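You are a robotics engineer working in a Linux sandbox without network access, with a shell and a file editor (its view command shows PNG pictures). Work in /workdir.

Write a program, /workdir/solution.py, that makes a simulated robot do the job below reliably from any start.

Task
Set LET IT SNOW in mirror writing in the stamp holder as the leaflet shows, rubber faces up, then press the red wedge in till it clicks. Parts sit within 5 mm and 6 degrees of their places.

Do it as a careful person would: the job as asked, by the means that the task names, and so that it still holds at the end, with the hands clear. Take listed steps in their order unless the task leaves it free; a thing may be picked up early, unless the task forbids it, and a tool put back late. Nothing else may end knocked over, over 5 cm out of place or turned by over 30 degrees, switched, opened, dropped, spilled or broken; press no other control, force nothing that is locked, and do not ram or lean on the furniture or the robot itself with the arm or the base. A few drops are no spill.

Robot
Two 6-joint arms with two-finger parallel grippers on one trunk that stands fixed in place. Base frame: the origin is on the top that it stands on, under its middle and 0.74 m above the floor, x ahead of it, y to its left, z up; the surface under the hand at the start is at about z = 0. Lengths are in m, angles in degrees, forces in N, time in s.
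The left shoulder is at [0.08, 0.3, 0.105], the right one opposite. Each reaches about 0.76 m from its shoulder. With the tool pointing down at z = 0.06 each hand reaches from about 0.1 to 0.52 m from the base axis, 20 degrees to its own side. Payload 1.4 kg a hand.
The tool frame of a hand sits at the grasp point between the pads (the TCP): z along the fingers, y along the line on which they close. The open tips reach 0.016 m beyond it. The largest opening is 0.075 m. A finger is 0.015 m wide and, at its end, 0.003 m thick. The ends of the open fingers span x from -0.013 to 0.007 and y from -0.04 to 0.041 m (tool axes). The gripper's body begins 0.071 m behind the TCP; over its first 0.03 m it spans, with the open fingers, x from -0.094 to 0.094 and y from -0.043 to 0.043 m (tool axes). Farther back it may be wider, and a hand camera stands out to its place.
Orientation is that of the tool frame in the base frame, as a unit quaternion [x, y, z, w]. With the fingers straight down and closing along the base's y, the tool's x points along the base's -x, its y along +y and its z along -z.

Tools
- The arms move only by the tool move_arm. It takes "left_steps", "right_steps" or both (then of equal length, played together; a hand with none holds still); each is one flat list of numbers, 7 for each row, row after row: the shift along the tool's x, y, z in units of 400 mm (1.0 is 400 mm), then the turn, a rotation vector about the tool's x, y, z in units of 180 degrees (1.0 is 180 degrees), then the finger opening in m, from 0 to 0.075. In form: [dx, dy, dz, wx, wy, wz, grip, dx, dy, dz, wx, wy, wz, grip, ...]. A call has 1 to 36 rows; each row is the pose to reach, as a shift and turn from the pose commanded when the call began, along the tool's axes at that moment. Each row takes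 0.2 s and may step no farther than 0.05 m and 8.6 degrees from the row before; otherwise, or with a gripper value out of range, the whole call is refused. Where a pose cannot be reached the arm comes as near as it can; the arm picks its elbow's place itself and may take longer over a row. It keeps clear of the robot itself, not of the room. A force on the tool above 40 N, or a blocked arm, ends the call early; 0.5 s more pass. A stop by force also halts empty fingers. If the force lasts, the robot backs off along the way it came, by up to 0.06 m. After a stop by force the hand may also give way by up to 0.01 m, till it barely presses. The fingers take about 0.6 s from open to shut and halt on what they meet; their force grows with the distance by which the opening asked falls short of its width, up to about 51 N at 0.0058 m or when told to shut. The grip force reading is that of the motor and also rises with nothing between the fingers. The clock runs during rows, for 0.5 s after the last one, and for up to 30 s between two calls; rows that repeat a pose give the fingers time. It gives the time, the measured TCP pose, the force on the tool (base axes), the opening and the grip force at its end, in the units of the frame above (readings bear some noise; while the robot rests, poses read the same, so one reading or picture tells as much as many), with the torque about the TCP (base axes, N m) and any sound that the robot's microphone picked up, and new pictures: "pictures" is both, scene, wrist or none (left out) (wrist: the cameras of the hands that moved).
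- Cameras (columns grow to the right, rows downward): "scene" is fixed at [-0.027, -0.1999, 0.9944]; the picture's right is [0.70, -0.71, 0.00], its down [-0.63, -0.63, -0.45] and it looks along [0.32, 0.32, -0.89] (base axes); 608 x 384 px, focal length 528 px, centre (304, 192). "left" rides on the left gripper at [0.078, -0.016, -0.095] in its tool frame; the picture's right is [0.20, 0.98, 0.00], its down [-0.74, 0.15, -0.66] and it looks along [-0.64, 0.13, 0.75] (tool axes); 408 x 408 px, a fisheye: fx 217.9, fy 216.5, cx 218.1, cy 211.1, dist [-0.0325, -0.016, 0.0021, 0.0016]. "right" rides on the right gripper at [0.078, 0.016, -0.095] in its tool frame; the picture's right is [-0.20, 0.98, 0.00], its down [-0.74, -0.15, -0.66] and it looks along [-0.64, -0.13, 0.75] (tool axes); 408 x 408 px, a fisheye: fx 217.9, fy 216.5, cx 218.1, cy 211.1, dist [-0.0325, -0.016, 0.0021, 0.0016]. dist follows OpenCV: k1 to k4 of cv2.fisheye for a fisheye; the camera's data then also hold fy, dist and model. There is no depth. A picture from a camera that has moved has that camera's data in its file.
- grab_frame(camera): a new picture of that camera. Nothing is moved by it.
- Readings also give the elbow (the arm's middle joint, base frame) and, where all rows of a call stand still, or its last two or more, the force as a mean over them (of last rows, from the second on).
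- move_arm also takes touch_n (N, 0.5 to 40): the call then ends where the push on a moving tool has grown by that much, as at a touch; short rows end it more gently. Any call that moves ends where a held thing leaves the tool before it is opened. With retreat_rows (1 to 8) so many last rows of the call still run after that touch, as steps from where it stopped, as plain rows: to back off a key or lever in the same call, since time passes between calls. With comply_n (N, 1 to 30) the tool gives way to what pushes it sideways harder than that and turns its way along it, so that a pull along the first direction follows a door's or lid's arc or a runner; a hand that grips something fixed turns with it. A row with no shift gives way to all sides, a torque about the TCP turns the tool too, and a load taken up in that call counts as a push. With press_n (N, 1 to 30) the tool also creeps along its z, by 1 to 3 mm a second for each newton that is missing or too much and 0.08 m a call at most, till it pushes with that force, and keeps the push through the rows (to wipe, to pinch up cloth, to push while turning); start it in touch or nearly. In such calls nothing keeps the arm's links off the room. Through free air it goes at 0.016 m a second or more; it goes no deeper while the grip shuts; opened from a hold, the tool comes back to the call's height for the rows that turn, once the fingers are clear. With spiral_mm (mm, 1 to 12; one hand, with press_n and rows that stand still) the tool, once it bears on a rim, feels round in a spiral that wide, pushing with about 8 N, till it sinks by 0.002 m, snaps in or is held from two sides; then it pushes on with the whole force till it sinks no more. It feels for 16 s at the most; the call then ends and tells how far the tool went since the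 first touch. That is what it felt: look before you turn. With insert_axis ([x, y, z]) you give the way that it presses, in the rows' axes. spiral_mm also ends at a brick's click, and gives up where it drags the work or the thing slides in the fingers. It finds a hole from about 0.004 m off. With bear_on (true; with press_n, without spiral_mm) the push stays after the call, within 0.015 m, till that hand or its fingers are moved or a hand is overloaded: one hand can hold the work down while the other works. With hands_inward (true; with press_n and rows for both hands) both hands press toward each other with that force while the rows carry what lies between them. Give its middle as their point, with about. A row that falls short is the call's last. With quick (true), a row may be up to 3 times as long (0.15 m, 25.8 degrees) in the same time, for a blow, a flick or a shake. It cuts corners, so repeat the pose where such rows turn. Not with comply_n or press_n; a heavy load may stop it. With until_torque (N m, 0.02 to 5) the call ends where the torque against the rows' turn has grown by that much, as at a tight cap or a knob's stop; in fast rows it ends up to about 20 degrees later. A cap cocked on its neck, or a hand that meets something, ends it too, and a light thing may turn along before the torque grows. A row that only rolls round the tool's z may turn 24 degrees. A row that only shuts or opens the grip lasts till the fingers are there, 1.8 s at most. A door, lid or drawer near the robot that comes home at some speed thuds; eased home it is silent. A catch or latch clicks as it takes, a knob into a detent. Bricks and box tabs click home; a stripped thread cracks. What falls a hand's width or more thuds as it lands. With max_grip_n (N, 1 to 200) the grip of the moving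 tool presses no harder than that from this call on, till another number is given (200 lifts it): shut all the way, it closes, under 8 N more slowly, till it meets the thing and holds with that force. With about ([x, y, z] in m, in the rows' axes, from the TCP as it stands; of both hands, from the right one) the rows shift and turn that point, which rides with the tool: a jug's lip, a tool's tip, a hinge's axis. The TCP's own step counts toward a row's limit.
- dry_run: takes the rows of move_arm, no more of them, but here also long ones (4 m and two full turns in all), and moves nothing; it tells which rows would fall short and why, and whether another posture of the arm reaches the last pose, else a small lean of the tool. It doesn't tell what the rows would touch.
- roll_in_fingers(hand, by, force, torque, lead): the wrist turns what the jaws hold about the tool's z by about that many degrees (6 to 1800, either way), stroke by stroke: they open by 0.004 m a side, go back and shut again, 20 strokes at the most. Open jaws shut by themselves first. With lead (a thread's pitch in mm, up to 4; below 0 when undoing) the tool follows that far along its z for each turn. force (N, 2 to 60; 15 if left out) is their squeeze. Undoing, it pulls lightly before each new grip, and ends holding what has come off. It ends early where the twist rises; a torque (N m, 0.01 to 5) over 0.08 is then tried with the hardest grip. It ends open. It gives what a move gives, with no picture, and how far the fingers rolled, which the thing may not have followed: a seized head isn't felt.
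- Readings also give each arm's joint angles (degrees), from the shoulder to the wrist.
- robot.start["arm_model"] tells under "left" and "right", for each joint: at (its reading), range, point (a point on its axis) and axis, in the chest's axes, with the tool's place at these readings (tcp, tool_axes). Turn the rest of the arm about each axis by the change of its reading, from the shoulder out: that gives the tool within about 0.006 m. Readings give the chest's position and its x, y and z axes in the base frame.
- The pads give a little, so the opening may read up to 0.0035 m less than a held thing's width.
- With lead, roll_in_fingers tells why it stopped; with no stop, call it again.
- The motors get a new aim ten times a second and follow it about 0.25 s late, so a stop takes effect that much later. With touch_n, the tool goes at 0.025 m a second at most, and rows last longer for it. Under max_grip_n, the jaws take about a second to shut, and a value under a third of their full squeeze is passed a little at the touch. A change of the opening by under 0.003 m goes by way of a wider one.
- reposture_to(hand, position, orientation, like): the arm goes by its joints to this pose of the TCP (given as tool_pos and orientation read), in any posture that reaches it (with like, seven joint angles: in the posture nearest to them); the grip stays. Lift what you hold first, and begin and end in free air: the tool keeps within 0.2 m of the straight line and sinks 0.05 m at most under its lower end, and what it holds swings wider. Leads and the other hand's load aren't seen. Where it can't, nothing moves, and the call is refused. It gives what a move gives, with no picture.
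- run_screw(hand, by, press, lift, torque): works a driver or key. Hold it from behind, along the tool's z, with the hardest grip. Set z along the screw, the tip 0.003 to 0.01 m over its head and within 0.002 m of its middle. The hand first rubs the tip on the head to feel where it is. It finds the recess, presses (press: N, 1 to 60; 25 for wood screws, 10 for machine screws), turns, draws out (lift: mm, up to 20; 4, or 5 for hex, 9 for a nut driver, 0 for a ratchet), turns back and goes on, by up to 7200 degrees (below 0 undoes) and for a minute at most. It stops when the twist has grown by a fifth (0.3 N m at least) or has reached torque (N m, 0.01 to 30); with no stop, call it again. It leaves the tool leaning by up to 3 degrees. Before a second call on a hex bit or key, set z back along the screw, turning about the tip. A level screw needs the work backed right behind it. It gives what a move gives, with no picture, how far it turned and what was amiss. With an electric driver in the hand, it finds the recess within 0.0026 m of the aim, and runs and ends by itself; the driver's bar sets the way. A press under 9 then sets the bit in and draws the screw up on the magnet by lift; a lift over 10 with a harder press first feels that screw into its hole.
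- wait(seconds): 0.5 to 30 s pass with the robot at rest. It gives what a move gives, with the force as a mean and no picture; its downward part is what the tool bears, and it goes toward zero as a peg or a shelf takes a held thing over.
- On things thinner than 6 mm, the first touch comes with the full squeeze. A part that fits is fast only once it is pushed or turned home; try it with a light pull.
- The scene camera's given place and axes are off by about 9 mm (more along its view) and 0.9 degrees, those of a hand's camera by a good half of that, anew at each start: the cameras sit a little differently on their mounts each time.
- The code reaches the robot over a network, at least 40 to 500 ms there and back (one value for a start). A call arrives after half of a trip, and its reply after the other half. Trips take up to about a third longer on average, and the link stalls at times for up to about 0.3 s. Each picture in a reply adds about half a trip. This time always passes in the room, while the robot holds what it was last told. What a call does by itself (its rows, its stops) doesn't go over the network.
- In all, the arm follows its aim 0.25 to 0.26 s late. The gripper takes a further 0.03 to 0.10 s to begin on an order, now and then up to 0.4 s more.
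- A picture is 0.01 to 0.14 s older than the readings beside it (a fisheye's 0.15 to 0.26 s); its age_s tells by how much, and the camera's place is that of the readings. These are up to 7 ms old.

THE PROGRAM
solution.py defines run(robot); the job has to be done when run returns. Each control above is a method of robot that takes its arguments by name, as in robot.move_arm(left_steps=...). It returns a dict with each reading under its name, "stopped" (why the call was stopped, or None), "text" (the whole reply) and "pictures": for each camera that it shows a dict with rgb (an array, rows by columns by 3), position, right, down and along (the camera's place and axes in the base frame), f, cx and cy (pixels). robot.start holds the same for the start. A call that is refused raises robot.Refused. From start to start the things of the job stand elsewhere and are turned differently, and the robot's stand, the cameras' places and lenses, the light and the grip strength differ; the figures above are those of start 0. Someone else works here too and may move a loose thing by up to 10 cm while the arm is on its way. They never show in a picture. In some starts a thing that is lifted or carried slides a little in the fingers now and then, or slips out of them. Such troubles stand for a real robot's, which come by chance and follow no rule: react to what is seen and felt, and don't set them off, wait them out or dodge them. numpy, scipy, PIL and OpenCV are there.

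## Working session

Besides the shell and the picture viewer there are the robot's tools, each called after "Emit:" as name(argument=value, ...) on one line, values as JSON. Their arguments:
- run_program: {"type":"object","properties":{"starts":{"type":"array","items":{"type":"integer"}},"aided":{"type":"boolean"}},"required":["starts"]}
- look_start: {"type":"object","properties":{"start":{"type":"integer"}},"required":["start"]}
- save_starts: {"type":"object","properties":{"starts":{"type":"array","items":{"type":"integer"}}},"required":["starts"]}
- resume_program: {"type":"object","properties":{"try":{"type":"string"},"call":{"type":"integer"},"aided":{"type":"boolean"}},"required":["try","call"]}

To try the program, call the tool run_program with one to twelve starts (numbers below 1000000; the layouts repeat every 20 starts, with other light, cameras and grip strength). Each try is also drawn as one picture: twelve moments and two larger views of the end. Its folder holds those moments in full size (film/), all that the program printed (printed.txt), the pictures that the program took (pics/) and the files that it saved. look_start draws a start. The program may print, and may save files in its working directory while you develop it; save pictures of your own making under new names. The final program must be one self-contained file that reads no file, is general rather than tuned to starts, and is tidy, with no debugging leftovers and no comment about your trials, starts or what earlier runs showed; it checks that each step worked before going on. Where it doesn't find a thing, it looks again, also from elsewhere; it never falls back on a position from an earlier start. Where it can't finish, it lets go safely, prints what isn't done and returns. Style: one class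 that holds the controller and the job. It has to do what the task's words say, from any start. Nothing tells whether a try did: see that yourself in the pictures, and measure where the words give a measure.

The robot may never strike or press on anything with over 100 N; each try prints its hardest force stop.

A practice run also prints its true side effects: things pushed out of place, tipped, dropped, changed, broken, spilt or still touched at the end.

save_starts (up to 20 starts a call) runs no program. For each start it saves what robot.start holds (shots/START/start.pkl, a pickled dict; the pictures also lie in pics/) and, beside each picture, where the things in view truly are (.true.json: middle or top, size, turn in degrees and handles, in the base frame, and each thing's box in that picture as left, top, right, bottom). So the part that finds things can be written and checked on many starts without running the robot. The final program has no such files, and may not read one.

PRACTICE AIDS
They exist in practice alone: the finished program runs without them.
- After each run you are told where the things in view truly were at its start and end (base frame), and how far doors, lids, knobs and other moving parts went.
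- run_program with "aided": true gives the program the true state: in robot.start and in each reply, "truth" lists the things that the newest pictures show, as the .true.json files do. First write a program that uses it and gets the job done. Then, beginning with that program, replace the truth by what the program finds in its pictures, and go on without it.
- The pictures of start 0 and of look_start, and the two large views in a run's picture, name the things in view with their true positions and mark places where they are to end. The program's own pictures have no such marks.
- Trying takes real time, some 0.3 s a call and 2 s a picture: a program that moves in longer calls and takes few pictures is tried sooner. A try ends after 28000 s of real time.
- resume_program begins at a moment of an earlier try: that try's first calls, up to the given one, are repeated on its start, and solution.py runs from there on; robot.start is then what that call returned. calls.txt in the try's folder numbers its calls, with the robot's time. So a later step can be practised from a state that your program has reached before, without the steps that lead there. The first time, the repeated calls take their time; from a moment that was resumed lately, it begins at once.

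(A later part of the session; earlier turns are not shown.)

```bash
cd /workdir/dev; cat p3_vis.py p4_board.py
```

```text
# ---------------------------------------------------------------- pictures

def make_view(picture):
    """A picture with its camera, prepared for edge search."""
    image = cv2.GaussianBlur(picture["rgb"].astype(np.float32), (0, 0), 0.7)
    gx, gy = cv2.Sobel(image, -1, 1, 0) / 8, cv2.Sobel(image, -1, 0, 1) / 8
    level = cv2.GaussianBlur(image.mean(2), (0, 0), 4) + 40
    tensor = np.dstack([(gx * gx).sum(2), (gx * gy).sum(2), (gy * gy).sum(2)]) / level[..., None] ** 2
    tensor[cv2.erode(is_blue(image).astype(np.uint8), np.ones((5, 5))) > 0] = 0
    axes = Rotation.from_matrix(np.array([picture["right"], picture["down"], picture["along"]]).T)
    view = Record(rgb=picture["rgb"], image=image, tensor=tensor, T=pose(axes.as_matrix(), picture["position"]),
                  focal=np.array([picture["f"], picture.get("fy", picture["f"])]),
                  centre=np.array([picture["cx"], picture["cy"]]), dist=picture.get("dist"), fingers=[])
    view.pixels = lattice(*map(np.arange, image.shape[:2]))[..., ::-1].astype(float)
    flat = (view.pixels - view.centre) / view.focal
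    in_lens = (np.linalg.norm(flat, axis=2) < 0.99) & (flat[..., 1] < 0.4)
    view.usable = cv2.erode((in_lens | (view.dist is None)).astype(np.uint8), None, borderValue=0)
    return view


def distortion(view, angle):
    return 1 + np.polyval([*view.dist[::-1], 0], angle * angle)


def project(view, points):
    local = (points - view.T[:3, 3]) @ view.T[:3, :3]
    radius = np.hypot(local[..., 0], local[..., 1]) + 1e-12
    angle = np.minimum(np.arctan2(radius, local[..., 2]), 1.5)
    bent = np.tan(angle) if view.dist is None else angle * distortion(view, angle)
    return local[..., :2] * (bent / radius)[..., None] * view.focal + view.centre


def rays(view, pixels):
    """Directions of the pixels in the camera's own frame."""
    flat = (pixels - view.centre) / view.focal
    bent = np.linalg.norm(flat, axis=-1) + 1e-12
    angle = np.arctan(bent)
    for _ in range(0 if view.dist is None else 6):
        angle = bent / distortion(view, angle)
    return np.concatenate([flat * (np.sin(angle) / bent)[..., None], np.cos(angle)[..., None]], -1)


def on_plane(T, directions, z):
    """Where rays of a camera at T meet a level plane."""
    way = directions @ T[:3, :3].T
    return T[:3, 3] + way * (z - T[2, 3]) / np.minimum(way[..., 2:], -1e-3)


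def sample(image, pixels, method=cv2.INTER_LINEAR):
    flat = pixels.reshape(-1, 2).astype(np.float32)
    sheet = np.vstack([flat, np.zeros((256 - len(flat) % 256, 2), np.float32)]).reshape(-1, 256, 2)
    values = cv2.remap(image, sheet, None, method)
    return values.reshape(-1, *image.shape[2:])[:len(flat)].reshape(pixels.shape[:-1] + image.shape[2:])


def inside(mask, pixels):
    return sample(mask, pixels, cv2.INTER_NEAREST) > 0


def is_blue(rgb):
    r, g, b = np.moveaxis(rgb, -1, 0)
    return (b > 1.3 * r + 6) & (g > 1.12 * r + 2) & (b > g)


def is_red(rgb):
    r, g, b = np.moveaxis(rgb, -1, 0)
    return (r > 1.3 * g + 8) & (g - b < 0.35 * (r - g))


def is_wood(rgb):
    r, g, b = np.moveaxis(rgb, -1, 0)
    return (r > 1.17 * b + 3) & (g > 1.08 * b + 1) & (r < 1.55 * g)


def edge_strength(view, pixels, normals, method=cv2.INTER_LINEAR):
    G, nx, ny = sample(view.tensor, pixels, method), normals[..., 0], normals[..., 1]
    return np.sqrt(np.maximum(G[..., 0] * nx * nx + 2 * G[..., 1] * nx * ny + G[..., 2] * ny * ny, 0))


def edge_pixels(view, points, tangents):
    pixels = project(view, points)
    return pixels, unit(project(view, points + 1e-4 * tangents) - pixels)[..., ::-1] * (1, -1)


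def seen(view, points, others):
    """Which points the picture shows, with the fingers and the other bodies in the way."""
    return inside(view.usable, project(view, points)) & ~hidden(points, view.T[:3, 3], [*view.fingers, *others], 0.4 * MM)


def facing(view, shape, T):
    """Which edge points of a part are not hidden by the part itself."""
    return ~hidden(apply(T, shape.points), view.T[:3, 3], [(s, T) for s in shape.solids], -0.15 * MM)


def edge_score(view, shape, T, shifts, others=()):
    """How well a part's edges are matched, for each shift of its pose; also how many are in sight."""
    points = apply(T, shape.points)
    keep = facing(view, shape, T) & seen(view, points, others)
    _, normals = edge_pixels(view, points[keep], shape.tangents[keep] @ T[:3, :3].T)
    strength = edge_strength(view, project(view, points[keep] + shifts[:, None]), normals)
    return np.tanh(strength / 0.08).sum(1), keep.sum()


def motion_rows(view, T, points, directions):
    """How far the points move along the given picture directions for a small nudge of T."""
    pixels = project(view, points)
    pull = np.stack([((project(view, points + 1e-5 * e) - pixels) * directions).sum(1) for e in np.eye(3)], 1) / 1e-5
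    return np.c_[pull, np.cross(points - T[:3, 3], pull)]


def edge_terms(view, shape, T, keep, reach):
    """Rows, misses in pixels and weights of the edges found within reach of the model's."""
    points = apply(T, shape.points[keep])
    pixels, normals = edge_pixels(view, points, shape.tangents[keep] @ T[:3, :3].T)
    steps = np.arange(-reach - 1.0, reach + 1.1, 0.5)
    profile = edge_strength(view, pixels[:, None] + steps[:, None] * normals[:, None], normals[:, None], cv2.INTER_CUBIC)
    middle = profile[:, 1:-1]
    peaks = (middle >= profile[:, :-2]) & (middle > profile[:, 2:])
    merit = peaks * np.sqrt(middle) * np.exp(-0.5 * (steps[1:-1] / (0.7 * reach)) ** 2)
    k, i = merit.argmax(1) + 1, np.arange(len(points))
    a, b, c = profile[i, k - 1], profile[i, k], profile[i, k + 1]
    miss = steps[k] + 0.25 * np.clip((c - a) / np.maximum(2 * b - a - c, 1e-9), -1, 1)
    weight = peaks.any(1) * np.clip((b - 0.015) / 0.06, 0, 1) / (1 + (miss / (0.5 * reach)) ** 2) ** 2
    return motion_rows(view, T, points, normals), miss, weight


def face_points(T):
    return apply(T, np.c_[FACE * MM, np.full(len(FACE), GLYPH_HEIGHT)])


def face_pattern(view, glyph, T):
    """The look of a letter's face from this camera, 0 for ink and 1 for the pad."""
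    eye = apply(inverse(T), view.T[:3, 3]) - GLYPH_HEIGHT * UP
    slant = 0.6 * eye[:2] / max(eye[2], 0.3 * np.linalg.norm(eye))
    distance = np.minimum(*[sample(glyph, (FACE + s * slant) * 10 + 160) for s in (1, -1)])
    return np.tanh(distance / (0.4 + 1.0 * np.linalg.norm(eye) / view.focal[0] / MM)) / 2 + 0.5


def face_terms(view, shape, T, keep):
    """Rows and misses that align the letter with the picture, and their correlation."""
    points = face_points(T)[keep]
    pixels = project(view, points)
    around = pixels[:, None] + np.array([(0, 0), (0.5, 0), (-0.5, 0), (0, 0.5), (0, -0.5)])
    grey = np.sqrt(sample(view.image, around, cv2.INTER_CUBIC)[..., :2].sum(2).clip(0))
    pattern = face_pattern(view, shape.glyph, T)[keep]
    shade = np.linalg.qr(np.c_[np.ones(len(points)), FACE[keep]])[0]
    pattern, value = [v - shade @ (shade.T @ v) for v in (pattern, grey[:, 0])]
    gain = np.linalg.norm(pattern) / (np.linalg.norm(value) + 1e-6)
    rows = gain * motion_rows(view, T, points, grey[:, [1, 3]] - grey[:, [2, 4]])
    rows -= shade @ (shade.T @ rows)
    rows -= np.outer(unit(value), unit(value) @ rows)
    return rows, pattern - gain * value, unit(pattern) @ unit(value)


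def face_in_sight(view, T, others):
    squarely = unit(view.T[:3, 3] - T[:3, 3] - GLYPH_HEIGHT * T[:3, 2]) @ T[:3, 2]
    return seen(view, face_points(T), others) & (squarely > 0.42)


def in_the_way(others, views, point, radius):
    """Those of the other bodies that may hide something within radius of the point."""
    if not others:
        return []
    middles = np.array([apply(T, body.middle) for body, T in others]) - point
    near = np.zeros(len(others), bool)
    for view in views:
        way = view.T[:3, 3] - point
        aside = middles - np.outer((middles @ way / (way @ way)).clip(0, 1), way)
        near |= np.linalg.norm(aside, axis=1) < radius + np.array([body.radius for body, _ in others])
    return list(itertools.compress(others, near))


def fit(sights, T, freedom, others=(), reach=4):
    """Refines a pose on pairs of a view and a model. The columns of freedom are the expected nudges."""
    amount, result = np.zeros(freedom.shape[1]), Record(T=T, edges=0.0, match=0.0, count=0)
    others = in_the_way(others, [view for view, _ in sights], T[:3, 3], np.abs(sights[0][1].points).max() * 1.7)
    for step, reach in enumerate(np.r_[np.geomspace(reach, 1.5, 4), 1.5, 1.5]):
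        if step % 3 == 0:
            masks = [(facing(view, shape, T) & seen(view, apply(T, shape.points), others),
                      face_in_sight(view, T, others) & (shape.glyph is not None)) for view, shape in sights]
        terms, support, matches = [], [], []
        for (view, shape), (edges, face) in zip(sights, masks):
            if edges.sum() > 3:
                terms.append(edge_terms(view, shape, T, edges, reach))
                support.append(terms[-1][2])
            if face.mean() > 0.6:
                rows, miss, match = face_terms(view, shape, T, face)
                terms.append((rows, miss, 3 * max(match, 0) ** 2 / (1 + (miss / 0.4) ** 2)))
                matches.append(match)
        if not support:
            return result
        rows, miss, weight = [np.concatenate(t) for t in zip(*terms)]
        rows = rows @ freedom
        change = np.linalg.solve(rows.T @ (rows * weight[:, None]) + np.eye(len(amount)), rows.T @ (weight * miss) - amount)
        amount += change
        T = nudge(T, freedom @ change)
    support = np.concatenate(support)
    return Record(T=T, edges=support.mean(), match=max(matches, default=0.0), count=len(support))


def freedom(shift, angle, axes=np.eye(3)):
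    """Expected shifts in mm along, and turns in degrees about, the given axes."""
    return np.kron(np.eye(2), axes) * np.r_[np.multiply(shift, MM), np.radians(angle)]


# ---------------------------------------------------------------- the board, whose middle is the origin of all poses

BOARD_HALF = np.array([310.0, 150.0]) * MM
BOARD_TOP = 9 * MM
GRID = 10 * MM


def beyond_board(points):
    return (np.abs(points[..., :2]) - BOARD_HALF).max(-1)


def ground(points):
    return np.where(beyond_board(points) < 5 * MM, BOARD_TOP, 0.0)


def board_votes(view, T):
    """Points in the plane of the board, each with its vote for or against being on the board."""
    directions = rays(view, view.pixels[::3, ::3])
    points = on_plane(T, directions, BOARD_TOP)
    colour = view.image[::3, ::3]
    votes = is_blue(colour) * 3.0 - is_wood(colour)
    keep = (view.usable[::3, ::3] > 0) & (directions @ T[2, :3] < -0.4) & (votes != 0)
    return points[keep], votes[keep]


def find_board(view):
    """The pose of the board in the base frame, with its y away from the robot, or None."""
    points, votes = board_votes(view, view.T)
    bins = np.arange(-1.0, 1.0, 5 * MM)
    size = tuple(np.round(2 * BOARD_HALF / (5 * MM)).astype(int)[::-1])
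    best = (300, None)
    for yaw in np.arange(-130.0, -50.0):
        local = points @ turn("z", yaw)
        tally = np.histogram2d(local[:, 0], local[:, 1], (bins, bins), weights=votes)[0]
        tally = cv2.GaussianBlur(cv2.boxFilter(tally, -1, size, normalize=False), (0, 0), 1.5)
        if tally.max() > best[0]:
            middle = bins[list(np.unravel_index(tally.argmax(), tally.shape))]
            best = (tally.max(), pose(turn("z", yaw), turn("z", yaw) @ np.r_[middle, 0]))
    return best[1]


def grid_marks(view):
    """Pixels on the bright lines of the board, with each line's normal and strength."""
    blue = cv2.morphologyEx(is_blue(view.image).astype(np.uint8), cv2.MORPH_CLOSE, np.ones((3, 3)))
    grey = cv2.GaussianBlur(np.log(view.rgb[..., :2].astype(np.float32).sum(2) + 20), (0, 0), 1.0)
    gy, gx = np.gradient(grey)
    xx, xy, yy = [cv2.Sobel(grey, -1, 2 - n, n) / 4 for n in range(3)]
    angle = 0.5 * np.arctan2(-2 * xy, yy - xx)
    nx, ny = np.cos(angle), np.sin(angle)
    across = xx * nx * nx + 2 * xy * nx * ny + yy * ny * ny
    crest = -(gx * nx + gy * ny) / np.minimum(across, -1e-6)
    strength = -across - np.abs(xx + yy - across)
    found = (cv2.erode(blue & view.usable, np.ones((7, 7))) > 0) & (np.abs(crest) < 0.6) & (strength > 0.002)
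    best = np.argsort(-strength[found])[:3500]
    normals = np.c_[nx[found], ny[found]][best]
    return view.pixels[found][best] + normals * crest[found][best, None], normals, strength[found][best]


def locate_on_grid(view, doubt):
    """The camera's pose from the board's grid, or None; view.T is right to about doubt."""
    T = view.T
    pixels, normals, strength = grid_marks(view)
    if len(pixels) < 400:
        return None
    directions = rays(view, pixels)
    points = on_plane(T, directions, BOARD_TOP)
    along, across = [np.abs(on_plane(T, rays(view, pixels + step), BOARD_TOP) - points)[:, :2]
                     for step in (normals[:, ::-1] * (-1, 1), normals)]
    axes = np.eye(3)[along.argmin(1)]
    scale = (across * axes[:, :2]).sum(1) + 1e-6
    keep = (along.min(1) < 0.4 * along.max(1)) & (scale < 2.2 * MM)
    if keep.sum() < 300:
        return None
    directions, points, axes, scale, strength = [v[keep] for v in (directions, points, axes, scale, strength)]
    trust = np.minimum(strength / np.median(strength), 2.5)

    phase = trust * np.exp(2j * np.pi * (points * axes).sum(1) / GRID - (scale / (1.5 * MM)) ** 2)
    distance = np.linalg.norm(points[::len(points) // 150, None] - points, axis=2)
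    agreement = np.exp(-0.5 * (distance / 0.014) ** 2) @ (phase[:, None] * axes[:, :2])
    seed = np.abs(agreement).min(1).argmax()
    T = shifted(T, np.r_[-np.angle(agreement[seed]) / (2 * np.pi) * GRID, 0])
    for radius, spread in zip(np.r_[np.geomspace(0.02, 0.2, 9), 1, 1, 1, 1], np.r_[2, [1.5] * 8, 1.2, 1, 0.8, 0.7]):
        points = on_plane(T, directions, BOARD_TOP)
        lever = points - T[:3, 3]
        pull = axes - UP * ((lever * axes).sum(1) / lever[:, 2])[:, None]
        rows = np.c_[pull, np.cross(lever, pull)] / scale[:, None]
        lines = (points * axes).sum(1) / GRID
        miss = (lines.round() - lines) * GRID / scale
        weight = trust * (distance[seed] < radius) / (1 + (miss / spread) ** 2) ** 2
        damping = np.diag(np.array([0.02, 0.02, 0.01, 0.05, 0.05, 0.05]) ** -2)
        T = nudge(T, np.linalg.solve(rows.T @ (rows * weight[:, None]) + damping, rows.T @ (weight * miss)))
    good = np.abs(miss) < 0.7
    if good.mean() < 0.68 or (good @ axes[:, :2]).min() < 100:
        return None
    return shifted(T, grid_count(view, T, lines[good].round(), axes[good], (strength * scale)[good], doubt))


def grid_count(view, T, lines, axes, boldness, doubt):
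    """The shift by whole squares that best suits the bold fifth lines, the board's rim and the expected place."""
    points, votes = board_votes(view, T)
    counts, shift = np.arange(-7, 8), np.zeros(3)
    for a in (0, 1):
        groups = [boldness[(axes[:, a] > 0) & ((lines + n) % 5 == 0)] for n in counts]
        bold = np.array([g.mean() if len(g) > 3 else np.median(boldness) for g in groups])
        strip = np.abs(points[:, 1 - a]) < BOARD_HALF[1 - a] - 2 * GRID
        fill = (np.abs(points[strip, a] + counts[:, None] * GRID) < BOARD_HALF[a]) @ votes[strip]
        surprise = ((T[a, 3] + counts * GRID - view.T[a, 3]) / doubt) ** 2 / 2
        shift[a] = GRID * counts[np.argmax(20 * np.log(bold) + fill / 25 - surprise)]
    return shift
```

```bash
cd /workdir/dev; cat p5_find.py p7_plan.py
```

```text
# ---------------------------------------------------------------- finding the parts

DISC = np.array([p for p in lattice(*[np.arange(-10, 11)] * 2).reshape(-1, 2) if p @ p < 106])
READINGS = [(letter, yaw) for letter in STROKES for yaw in range(0, 180 if letter in SAME_UPSIDE_DOWN else 360, 10)]
CUBE_TURNS = Rotation.create_group("O").as_matrix()


def centred(rows):
    return unit(rows - rows.mean(-1, keepdims=True))


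TEMPLATES = centred(np.array([np.tanh(sample(MODELS[letter].glyph, DISC @ turn("z", yaw)[:2, :2] * 10 + 160) / 1.4)
                              for letter, yaw in READINGS]))


def half_size(kind):
    return np.array([8, 12, 16] if kind == WEDGE else [10, 12, 15]) * MM


def in_channel(T, holder):
    return holder is not None and (np.abs(apply(inverse(holder.T), T[:3, 3])) < (0.12, 0.007, 0.035)).all()


def resting(kind, T, holder):
    """The nearest pose in which the part lies flat on what is under it."""
    floor = holder.T if in_channel(T, holder) else pose(None, ground(T[:3, 3]) * UP)
    local = inverse(floor) @ T
    k = np.abs(local[2, :3]).argmax()
    up = local[:3, k] * np.sign(local[2, k])
    axis = np.cross(up, UP)
    level = Rotation.from_rotvec(unit(axis) * np.arctan2(np.linalg.norm(axis), up[2])).as_matrix()
    return floor @ pose(level @ local[:3, :3], (*local[:2, 3], half_size(kind)[k]))


def merit(found):
    return found.edges + found.match


def fit_flat(views, kind, T, others, holder):
    sights = [(view, MODELS[kind]) for view in views]
    return Record(kind=kind, **vars(fit(sights, resting(kind, T, holder), freedom((4, 4, 0.2), (0.3, 0.3, 8)), others, 3)))


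def allow_lean(views, flat, T, others, holder):
    """The flat fit of a part, or one from T in which it leans, where that suits the pictures clearly better."""
    if flat.edges > 0.55 and not 0 < flat.match < 0.85:
        return flat
    free = fit([(view, MODELS[flat.kind]) for view in views], T, freedom((4, 4, 5), (10, 10, 8)), others, 3)
    distance, angle = gap(free.T, resting(flat.kind, free.T, holder))
    lowest = free.T[2, 3] - np.abs(free.T[2, :3]) @ half_size(flat.kind)
    floor = apply(inverse(holder.T), free.T[:3, 3])[2] - free.T[2, 3] if in_channel(free.T, holder) else 0
    better = merit(free) > merit(flat) + 0.15 and (distance > 3 * MM or angle > 8) and lowest + floor > -1.5 * MM
    return Record(kind=flat.kind, **vars(free)) if better else flat


def colour_share(views, kind, T, others):
    """The share of the part's outline that has its colour, or None where it is out of sight."""
    points = apply(T, lattice(*[(-0.6, 0, 0.6)] * 3).reshape(-1, 3) * half_size(kind))
    colours = np.vstack([sample(view.image, project(view, points))[seen(view, points, others)] for view in views])
    if len(colours) < 12:
        return None
    bright = colours.mean(1) > 60
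    return np.mean(is_red(colours) if kind == WEDGE else ~is_red(colours) & ~is_blue(colours) & (is_wood(colours) | bright))


def overhead(view, z, others, reach=0.2):
    """The picture as from straight above, a pixel to the mm in a level plane."""
    steps = np.arange(-reach, reach, MM)
    points = lattice(view.T[0, 3] + steps, view.T[1, 3] + steps, [z])[:, :, 0]
    coarse = points[::4, ::4]
    valid = seen(view, coarse.reshape(-1, 3), others).reshape(coarse.shape[:2]) & (beyond_board(coarse) < 0.13)
    valid = cv2.resize(valid.astype(np.uint8), points.shape[:2], interpolation=cv2.INTER_NEAREST)
    return points, sample(view.image, project(view, points)), valid > 0


def summits(values, spacing, least):
    """Indices of the local maxima above least, the highest first."""
    top = np.argwhere((values > least) & (values == cv2.dilate(values, np.ones((spacing, spacing)))))
    kept = []
    for index in sorted(top, key=lambda i: -values[tuple(i)]):
        if all(np.abs(index - other).max() > spacing / 2 for other in kept):
            kept.append(index)
    return [tuple(index) for index in kept]


def find_letters(view, others, holder):
    """Stamps that show their letter to the camera and are not among the others."""
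    points, colour, valid = overhead(view, 0.038, others)
    grey = np.sqrt(colour[..., :2].sum(2))
    paper = cv2.morphologyEx(grey, cv2.MORPH_CLOSE, np.ones((9, 9)))
    ink = np.clip(1 - grey / (paper + 1) - 0.1, 0, 0.3) * ~is_blue(cv2.dilate(colour, np.ones((7, 7)))) * ~is_wood(colour)
    density = cv2.GaussianBlur(ink.astype(np.float32), (0, 0), 4) * valid
    shifts = lattice(*[np.arange(-7, 8)] * 2).reshape(-1, 2)
    stamps = []
    for index in summits(np.pad(density[18:-18, 18:-18], 18), 13, 0.012)[:30]:
        patches = index + shifts[:, None] + DISC
        scores = centred(grey[patches[..., 0], patches[..., 1]]) @ TEMPLATES.T
        best, trials, tried = scores.max(0), [], []
        for k in np.argsort(-best)[:12]:
            letter, yaw = READINGS[k]
            if best[k] < max(0.6, best.max() - 0.1) or any(l == letter and abs(y - yaw) < 25 for l, y in tried):
                continue
            tried.append(READINGS[k])
            sight = points[tuple(index + shifts[scores[:, k].argmax()])] - view.T[:3, 3]
            for height in (0.015, 0.024, 0.034):
                middle = view.T[:3, 3] + sight * (height + GLYPH_HEIGHT - view.T[2, 3]) / sight[2] - GLYPH_HEIGHT * UP
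                T = pose(turn("z", yaw), middle)
                if gap(T, resting(letter, T, holder))[0] < 7 * MM and clearance(middle[None], others)[0] > 0:
                    trials.append(fit_flat([view], letter, T, others, holder))
        if trials:
            found = max(trials, key=merit)
            found = allow_lean([view], found, found.T, others, holder)
            if is_stamp(found) and all(gap(found.T, s.T)[0] > 0.016 for s in stamps):
                stamps.append(found)
    return stamps


def is_stamp(found):
    return found.match > 0.8 and merit(found) > 1.28


def without_rim(view):
    """A copy of the view in which the rim of the board is left out."""
    corners = np.c_[BOARD_HALF * [(1, 1), (1, -1), (-1, -1), (-1, 1), (1, 1)], np.zeros(5)]
    mask = np.ones_like(view.usable)
    for z in np.linspace(-2 * MM, BOARD_TOP, 4):
        line = project(view, along(corners + z * UP, 0.01))
        cv2.polylines(mask, [line.round().astype(np.int32)], False, 0, 4)
    return Record(**{**vars(view), "usable": view.usable & mask, "tensor": view.tensor * mask[..., None]})


def odd_spots(views, others, red):
    """Places where the pictures show something red, or else something that is not the bare board or table."""
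    bins = np.arange(-0.46, 0.46, 2 * MM)
    evidence = np.zeros((len(bins) - 1,) * 2, np.float32)
    for view in map(without_rim, views):
        directions = rays(view, view.pixels[::2, ::2])
        colour, tensor = view.image[::2, ::2], view.tensor[::2, ::2]
        below = on_plane(view.T, directions, 0.005)
        if red:
            odd = is_red(colour)
        else:
            sharp = tensor[..., 0] + tensor[..., 2] > 0.04 ** 2
            odd = (sharp | (beyond_board(below) < -3 * MM)) & ~is_blue(colour) & ~is_red(colour) & (colour.mean(2) > 50)
        odd &= (view.usable[::2, ::2] > 0) & (directions @ view.T[2, :3] < -0.5) & (beyond_board(below) < 0.12)
        directions = directions[odd][~hidden(below[odd], view.T[:3, 3], [*view.fingers, *others], 2.5 * MM)]
        points = on_plane(view.T, directions, 0.024 if red else 0.018)
        area = (2 * np.linalg.norm(points - view.T[:3, 3], axis=1) / view.focal[0] / MM) ** 2
        tally = np.histogram2d(points[:, 0], points[:, 1], (bins, bins), weights=area / 4)[0]
        evidence += np.minimum(cv2.GaussianBlur(tally.astype(np.float32), (0, 0), 4), 0.5)
    return [np.array([bins[i] + MM, bins[j] + MM, 0.02]) for i, j in summits(evidence, 13, 0.06)]


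def best_views(views, point, others, count):
    useful = [view for view in views if seen(view, point + np.outer((0, 0.008), UP), others).all()]
    return sorted(useful, key=lambda view: np.linalg.norm(view.T[:3, 3] - point))[:count]


def find_block(views, kind, spot, others, holder):
    """The wedge or an unread stamp near the spot, lying in any way, or None."""
    views = [Record(**{**vars(without_rim(view)), "usable": view.usable}) for view in best_views(views, spot, others, 3)]
    if not views:
        return None
    others = in_the_way(others, views, spot, 0.04)
    shifts = lattice(np.arange(-14, 15, 2), np.arange(-14, 15, 2), [0]).reshape(-1, 3) * MM
    trials = []
    for side, yaw in itertools.product((np.eye(3), turn("x", 90), turn("y", 90)), range(0, 180, 12)):
        T = resting(kind, pose(turn("z", yaw) @ side, spot), holder)
        score, count = [sum(v) for v in zip(*[edge_score(view, MODELS[kind], T, shifts, others) for view in views])]
        trials.append((score.max() / (count + 10), shifted(T, shifts[score.argmax()])))
    found = max((fit_flat(views, kind, T, others, holder) for _, T in sorted(trials, key=lambda t: -t[0])[:5]), key=merit)
    found = allow_lean(views, found, found.T, others, holder)
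    apart = clearance(found.T[None, :3, 3], others)[0] > 4 * MM
    return found if apart and found.edges > 0.25 and (colour_share(views, kind, found.T, others) or 0) > 0.85 else None


def pad_cue(views, T, others):
    """How much whiter a stamp is round its face than round its foot."""
    ring = along([(10, 12, 0), (-10, 12, 0), (-10, -12, 0), (10, -12, 0), (10, 12, 0)], 2) * MM
    whiteness = []
    for z in (11.8 * MM, -12.6 * MM):
        points, samples = apply(T, ring + z * UP), [0.7]
        for view in views:
            colour = sample(view.image, project(view, points)) + 10
            shown = seen(view, points, others) & (points[:, 2] > T[2, 3] + 9.5 * MM) & ~is_blue(colour)
            samples += list((colour[:, 2] / colour[:, 0])[shown])
        whiteness.append(np.mean(samples) if len(samples) > 5 else None)
    return 0.0 if None in whiteness else np.clip(whiteness[0] - whiteness[1], -0.15, 0.15)


def orient(views, block, others, holder):
    """The ways in which a block may lie, with the letter where it shows, the likeliest first."""
    kind = WEDGE if block.kind == WEDGE else None
    leaning = gap(block.T, resting(block.kind, block.T, holder))[1] > 5
    others, trials = in_the_way(others, views, block.T[:3, 3], 0.03), []
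    for R in CUBE_TURNS:
        T = block.T @ pose(R)
        found = fit_flat(views, kind, T, others, holder)
        found = allow_lean(views, found, T, others, holder) if leaning else found
        found.score = found.edges + (0 if kind else pad_cue(views, found.T, others))
        masks = [(view, face_in_sight(view, found.T, others)) for view in views if kind is None]
        readings = [(face_terms(view, MODELS[letter], found.T, mask)[2], letter)
                    for view, mask in masks if mask.mean() > 0.7 for letter in STROKES]
        if readings:
            match, letter = max(readings)
            read = fit([(view, MODELS[letter]) for view in views], found.T, freedom((1, 1, 1), (2, 2, 2)), others, 2)
            if match > 0.45 and read.match > 0.78:
                found = Record(kind=letter, T=found.T, edges=found.edges, score=found.score + read.match)
            else:
                found.score += max(match, 0) - 0.45
        trials.append(found)
    return sorted(trials, key=lambda found: -found.score)


def find_leaflet(views):
    """The leaflet, which stands behind the board."""
    shape = MODELS["leaflet"]
    shifts = lattice(np.arange(-60, 61, 2), np.arange(-30, 41, 2), [0]).reshape(-1, 3) * MM
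    trials = []
    for yaw in np.arange(-8, 8.1):
        T = pose(turn("z", yaw), (0, BOARD_HALF[1] + 0.02, 0))
        score = sum(edge_score(view, shape, T, shifts)[0] for view in views if view.T[1, 3] > -0.03)
        trials.append((score.max(), shifted(T, shifts[score.argmax()])))
    return Record(kind="leaflet", T=max(trials, key=lambda t: t[0])[1])


def end_in_place(views, T, others):
    """Whether the red stop is where this pose of the holder has it, or None where it is out of sight."""
    points = apply(T, lattice((124, 128, 132), np.arange(-18, 19, 6), [12]).reshape(-1, 3) * MM)
    red = np.concatenate([is_red(sample(view.image, project(view, points)))[seen(view, points, others)] for view in views])
    return red.mean() > 0.55 if len(red) > 10 else None


def find_holder(views, spot, others):
    """The pose of the holder, if its red stop is at the spot, or None."""
    shape, spot = MODELS["holder"], np.r_[spot[:2], 0.021]
    strip = lattice(np.arange(-240, -10, 8), np.arange(-30, 31, 1.5), [6]).reshape(-1, 3) * MM
    yaws, lengthwise = np.arange(0, 360, 3), []
    for yaw in yaws:
        R = turn("z", yaw)
        points, votes = spot + strip @ R.T, []
        for view in best_views(views, spot - 0.09 * R[:, 0], others, 2):
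            pixels, normals = edge_pixels(view, points, R[:, 0])
            along_it, across_it = [np.tanh(edge_strength(view, pixels, n) / 0.1) for n in (normals, normals[:, ::-1] * (1, -1))]
            votes.append(np.mean((along_it - across_it) * inside(view.usable, pixels) * ~is_blue(sample(view.image, pixels))))
        lengthwise.append(max(votes, default=0))
    yaw = yaws[np.argmax(lengthwise)]
    way = turn("z", yaw)[:, 0]
    views = list({id(view): view for d in (0.0, 0.13, 0.25) for view in best_views(views, spot - d * way, others, 2)}.values())
    if not views:
        return None
    shifts = lattice(np.arange(-12, 13, 3), np.arange(-10, 11, 2), (-8, -4, 0)).reshape(-1, 3) * MM
    trials = []
    for swing, roll in itertools.product(np.arange(-4.5, 5, 1.5), (-6, 0, 6)):
        T = pose(turn("ZX", (yaw + swing, roll)), spot) @ pose(None, (-0.128, 0, 0))
        score = sum(edge_score(view, shape, T, shifts @ T[:3, :3].T, others)[0] for view in views)
        trials.append((score.max(), T @ pose(None, shifts[score.argmax()])))
    sights = [(view, shape) for view in views]
    trials = [fit(sights, T, freedom((5, 5, 4), (4, 4, 3)), others) for _, T in sorted(trials, key=lambda t: -t[0])[:5]]
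    found = max(trials, key=merit)
    return levelled(found.T) if found.edges > 0.35 and end_in_place(views, found.T, others) else None


def levelled(T):
    """The holder's pose, laid flat on the board if it is all but that."""
    corners = apply(T, mirrored([0.135, 0.029, 0]))
    flat = pose(turn("z", heading(T[:, 0])), (*T[:2, 3], BOARD_TOP + 0.012))
    return flat if np.abs(corners[:, 2] - flat[2, 3]).max() < 1.7 * MM else T


# ---------------------------------------------------------------- planning

ORDER = [*LINE, WEDGE]
STOCK = [*LINE, "A", "H"]
INNER_END = 120.0 * MM
TIP = np.array([-0.5, 0, 16]) * MM
HALF_TURN = pose(turn("z", 180))
PITCHES = np.arange(-180, 180, 10)
LYING = [turn("x", 90), turn("x", -90), turn("y", 90), turn("y", -90), turn("x", 180)]


def slot_pose(n):
    """The n-th place of the line in the holder's frame."""
    x, _, z = half_size(ORDER[n])
    return pose(None, (-INNER_END + 0.02 * n + x, 0, z))


def twins(part):
    """The poses in which the part looks just the same."""
    return [part.T, part.T @ HALF_TURN] if part.kind == WEDGE or part.kind in [*SAME_UPSIDE_DOWN] else [part.T]


def grasps_for(kind):
    """Ways to hold a part, as hand poses in its frame. Those that keep the fingers above the rails
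    and off the stamp before it are fit for the holder."""
    size, grasps = half_size(kind), []
    blade = along([(6.6, 0, -11), (6, 0, 16), (-7, 0, 16), (-26, 0, -11)], 1) * MM - TIP
    for yaw, pitch in itertools.product((0, 90, 180, 270), PITCHES):
        R = turn("z", yaw) @ DOWN @ turn("y", pitch)
        across, upright, tip = yaw % 180 == 0, abs(pitch) <= 30, 3 * MM * UP
        if upright:
            outline = blade @ R.T
            tip = 5 * MM * R[:, 2] * (1, 1, 0) - (outline[:, 2].min() - 1.5 * MM) * UP
            overhang = -size[0] + 1.5 * MM - (outline + tip)[(outline + tip)[:, 2] < 13.5 * MM, 0].min()
            tip[0] += max(overhang, 0) * across
        elif abs(pitch) > 100:
            tip = np.zeros(3)
        grasps.append(Record(T=pose(R, tip - R @ TIP), width=2 * size[int(across)], for_holder=across and upright,
                             cost=0.15 * (not across) + 25 * abs(tip[0] - 5 * MM * R[0, 2]) * upright))
    return grasps


def handling_costs(arms, grasps, places):
    """The cost of each arm and grasp at each place; infinite where the hand cannot get there."""
    hands = places @ np.array([g.T for g in grasps])[:, None]
    tilt = np.degrees(np.arccos(-hands[..., 2, 2].clip(-1, 1)))
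    possible = (tilt < 58) & (np.abs(hands[..., 2, 1]) < 0.75) & (hands[..., 2, 0] < 0.68)
    costs = np.full((len(arms), *tilt.shape), np.inf)
    for arm, cost in zip(arms, costs):
        room = np.minimum(leeway(arm, hands[possible]) - 3, leeway(arm, pose(None, 0.028 * UP) @ hands[possible]))
        cost[possible] = np.where(room > 0, (tilt[possible] / 70) ** 2 + 0.25 * np.exp(-np.abs(room) / 4), np.inf)
    return (costs + np.array([g.cost for g in grasps])[:, None]).reshape(-1, len(places))


def cheapest_moves(take, give, final, may_lean):
    """The cheapest moves from place 0 to one with a finite final cost: the total, and for each move
    the place and grasp of taking and the place and grasp of giving. Where it may lean, a part can
    be set down one step of pitch off, from which it rocks upright."""
    rows = np.arange(len(take))
    steps = rows - rows % len(PITCHES) + (rows + np.array([[0], [1], [-1]])) % len(PITCHES)
    to_go, stages = final, []
    for _ in range(5):
        level, leaning = give + to_go, give + np.where(may_lean, to_go + 0.6, np.inf)
        arrivals = np.array([level.argmin(1), *leaning.argmin(1)[steps[1:]]])
        endings = np.array([level.min(1), *leaning.min(1)[steps[1:]]])
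        total = take + 1 + endings.min(0)[:, None]
        stages.append((total.argmin(0), steps[endings.argmin(0), rows], arrivals[endings.argmin(0), rows]))
        to_go = np.minimum(final, total.min(0))
    moves, place = [], 0
    for taking, giving, arrival in reversed(stages):
        row = taking[place]
        moves.append((place, row, arrival[row], giving[row]))
        place = arrival[row]
        if np.isfinite(final[place]):
            break
    return total[:, 0].min(), moves
```

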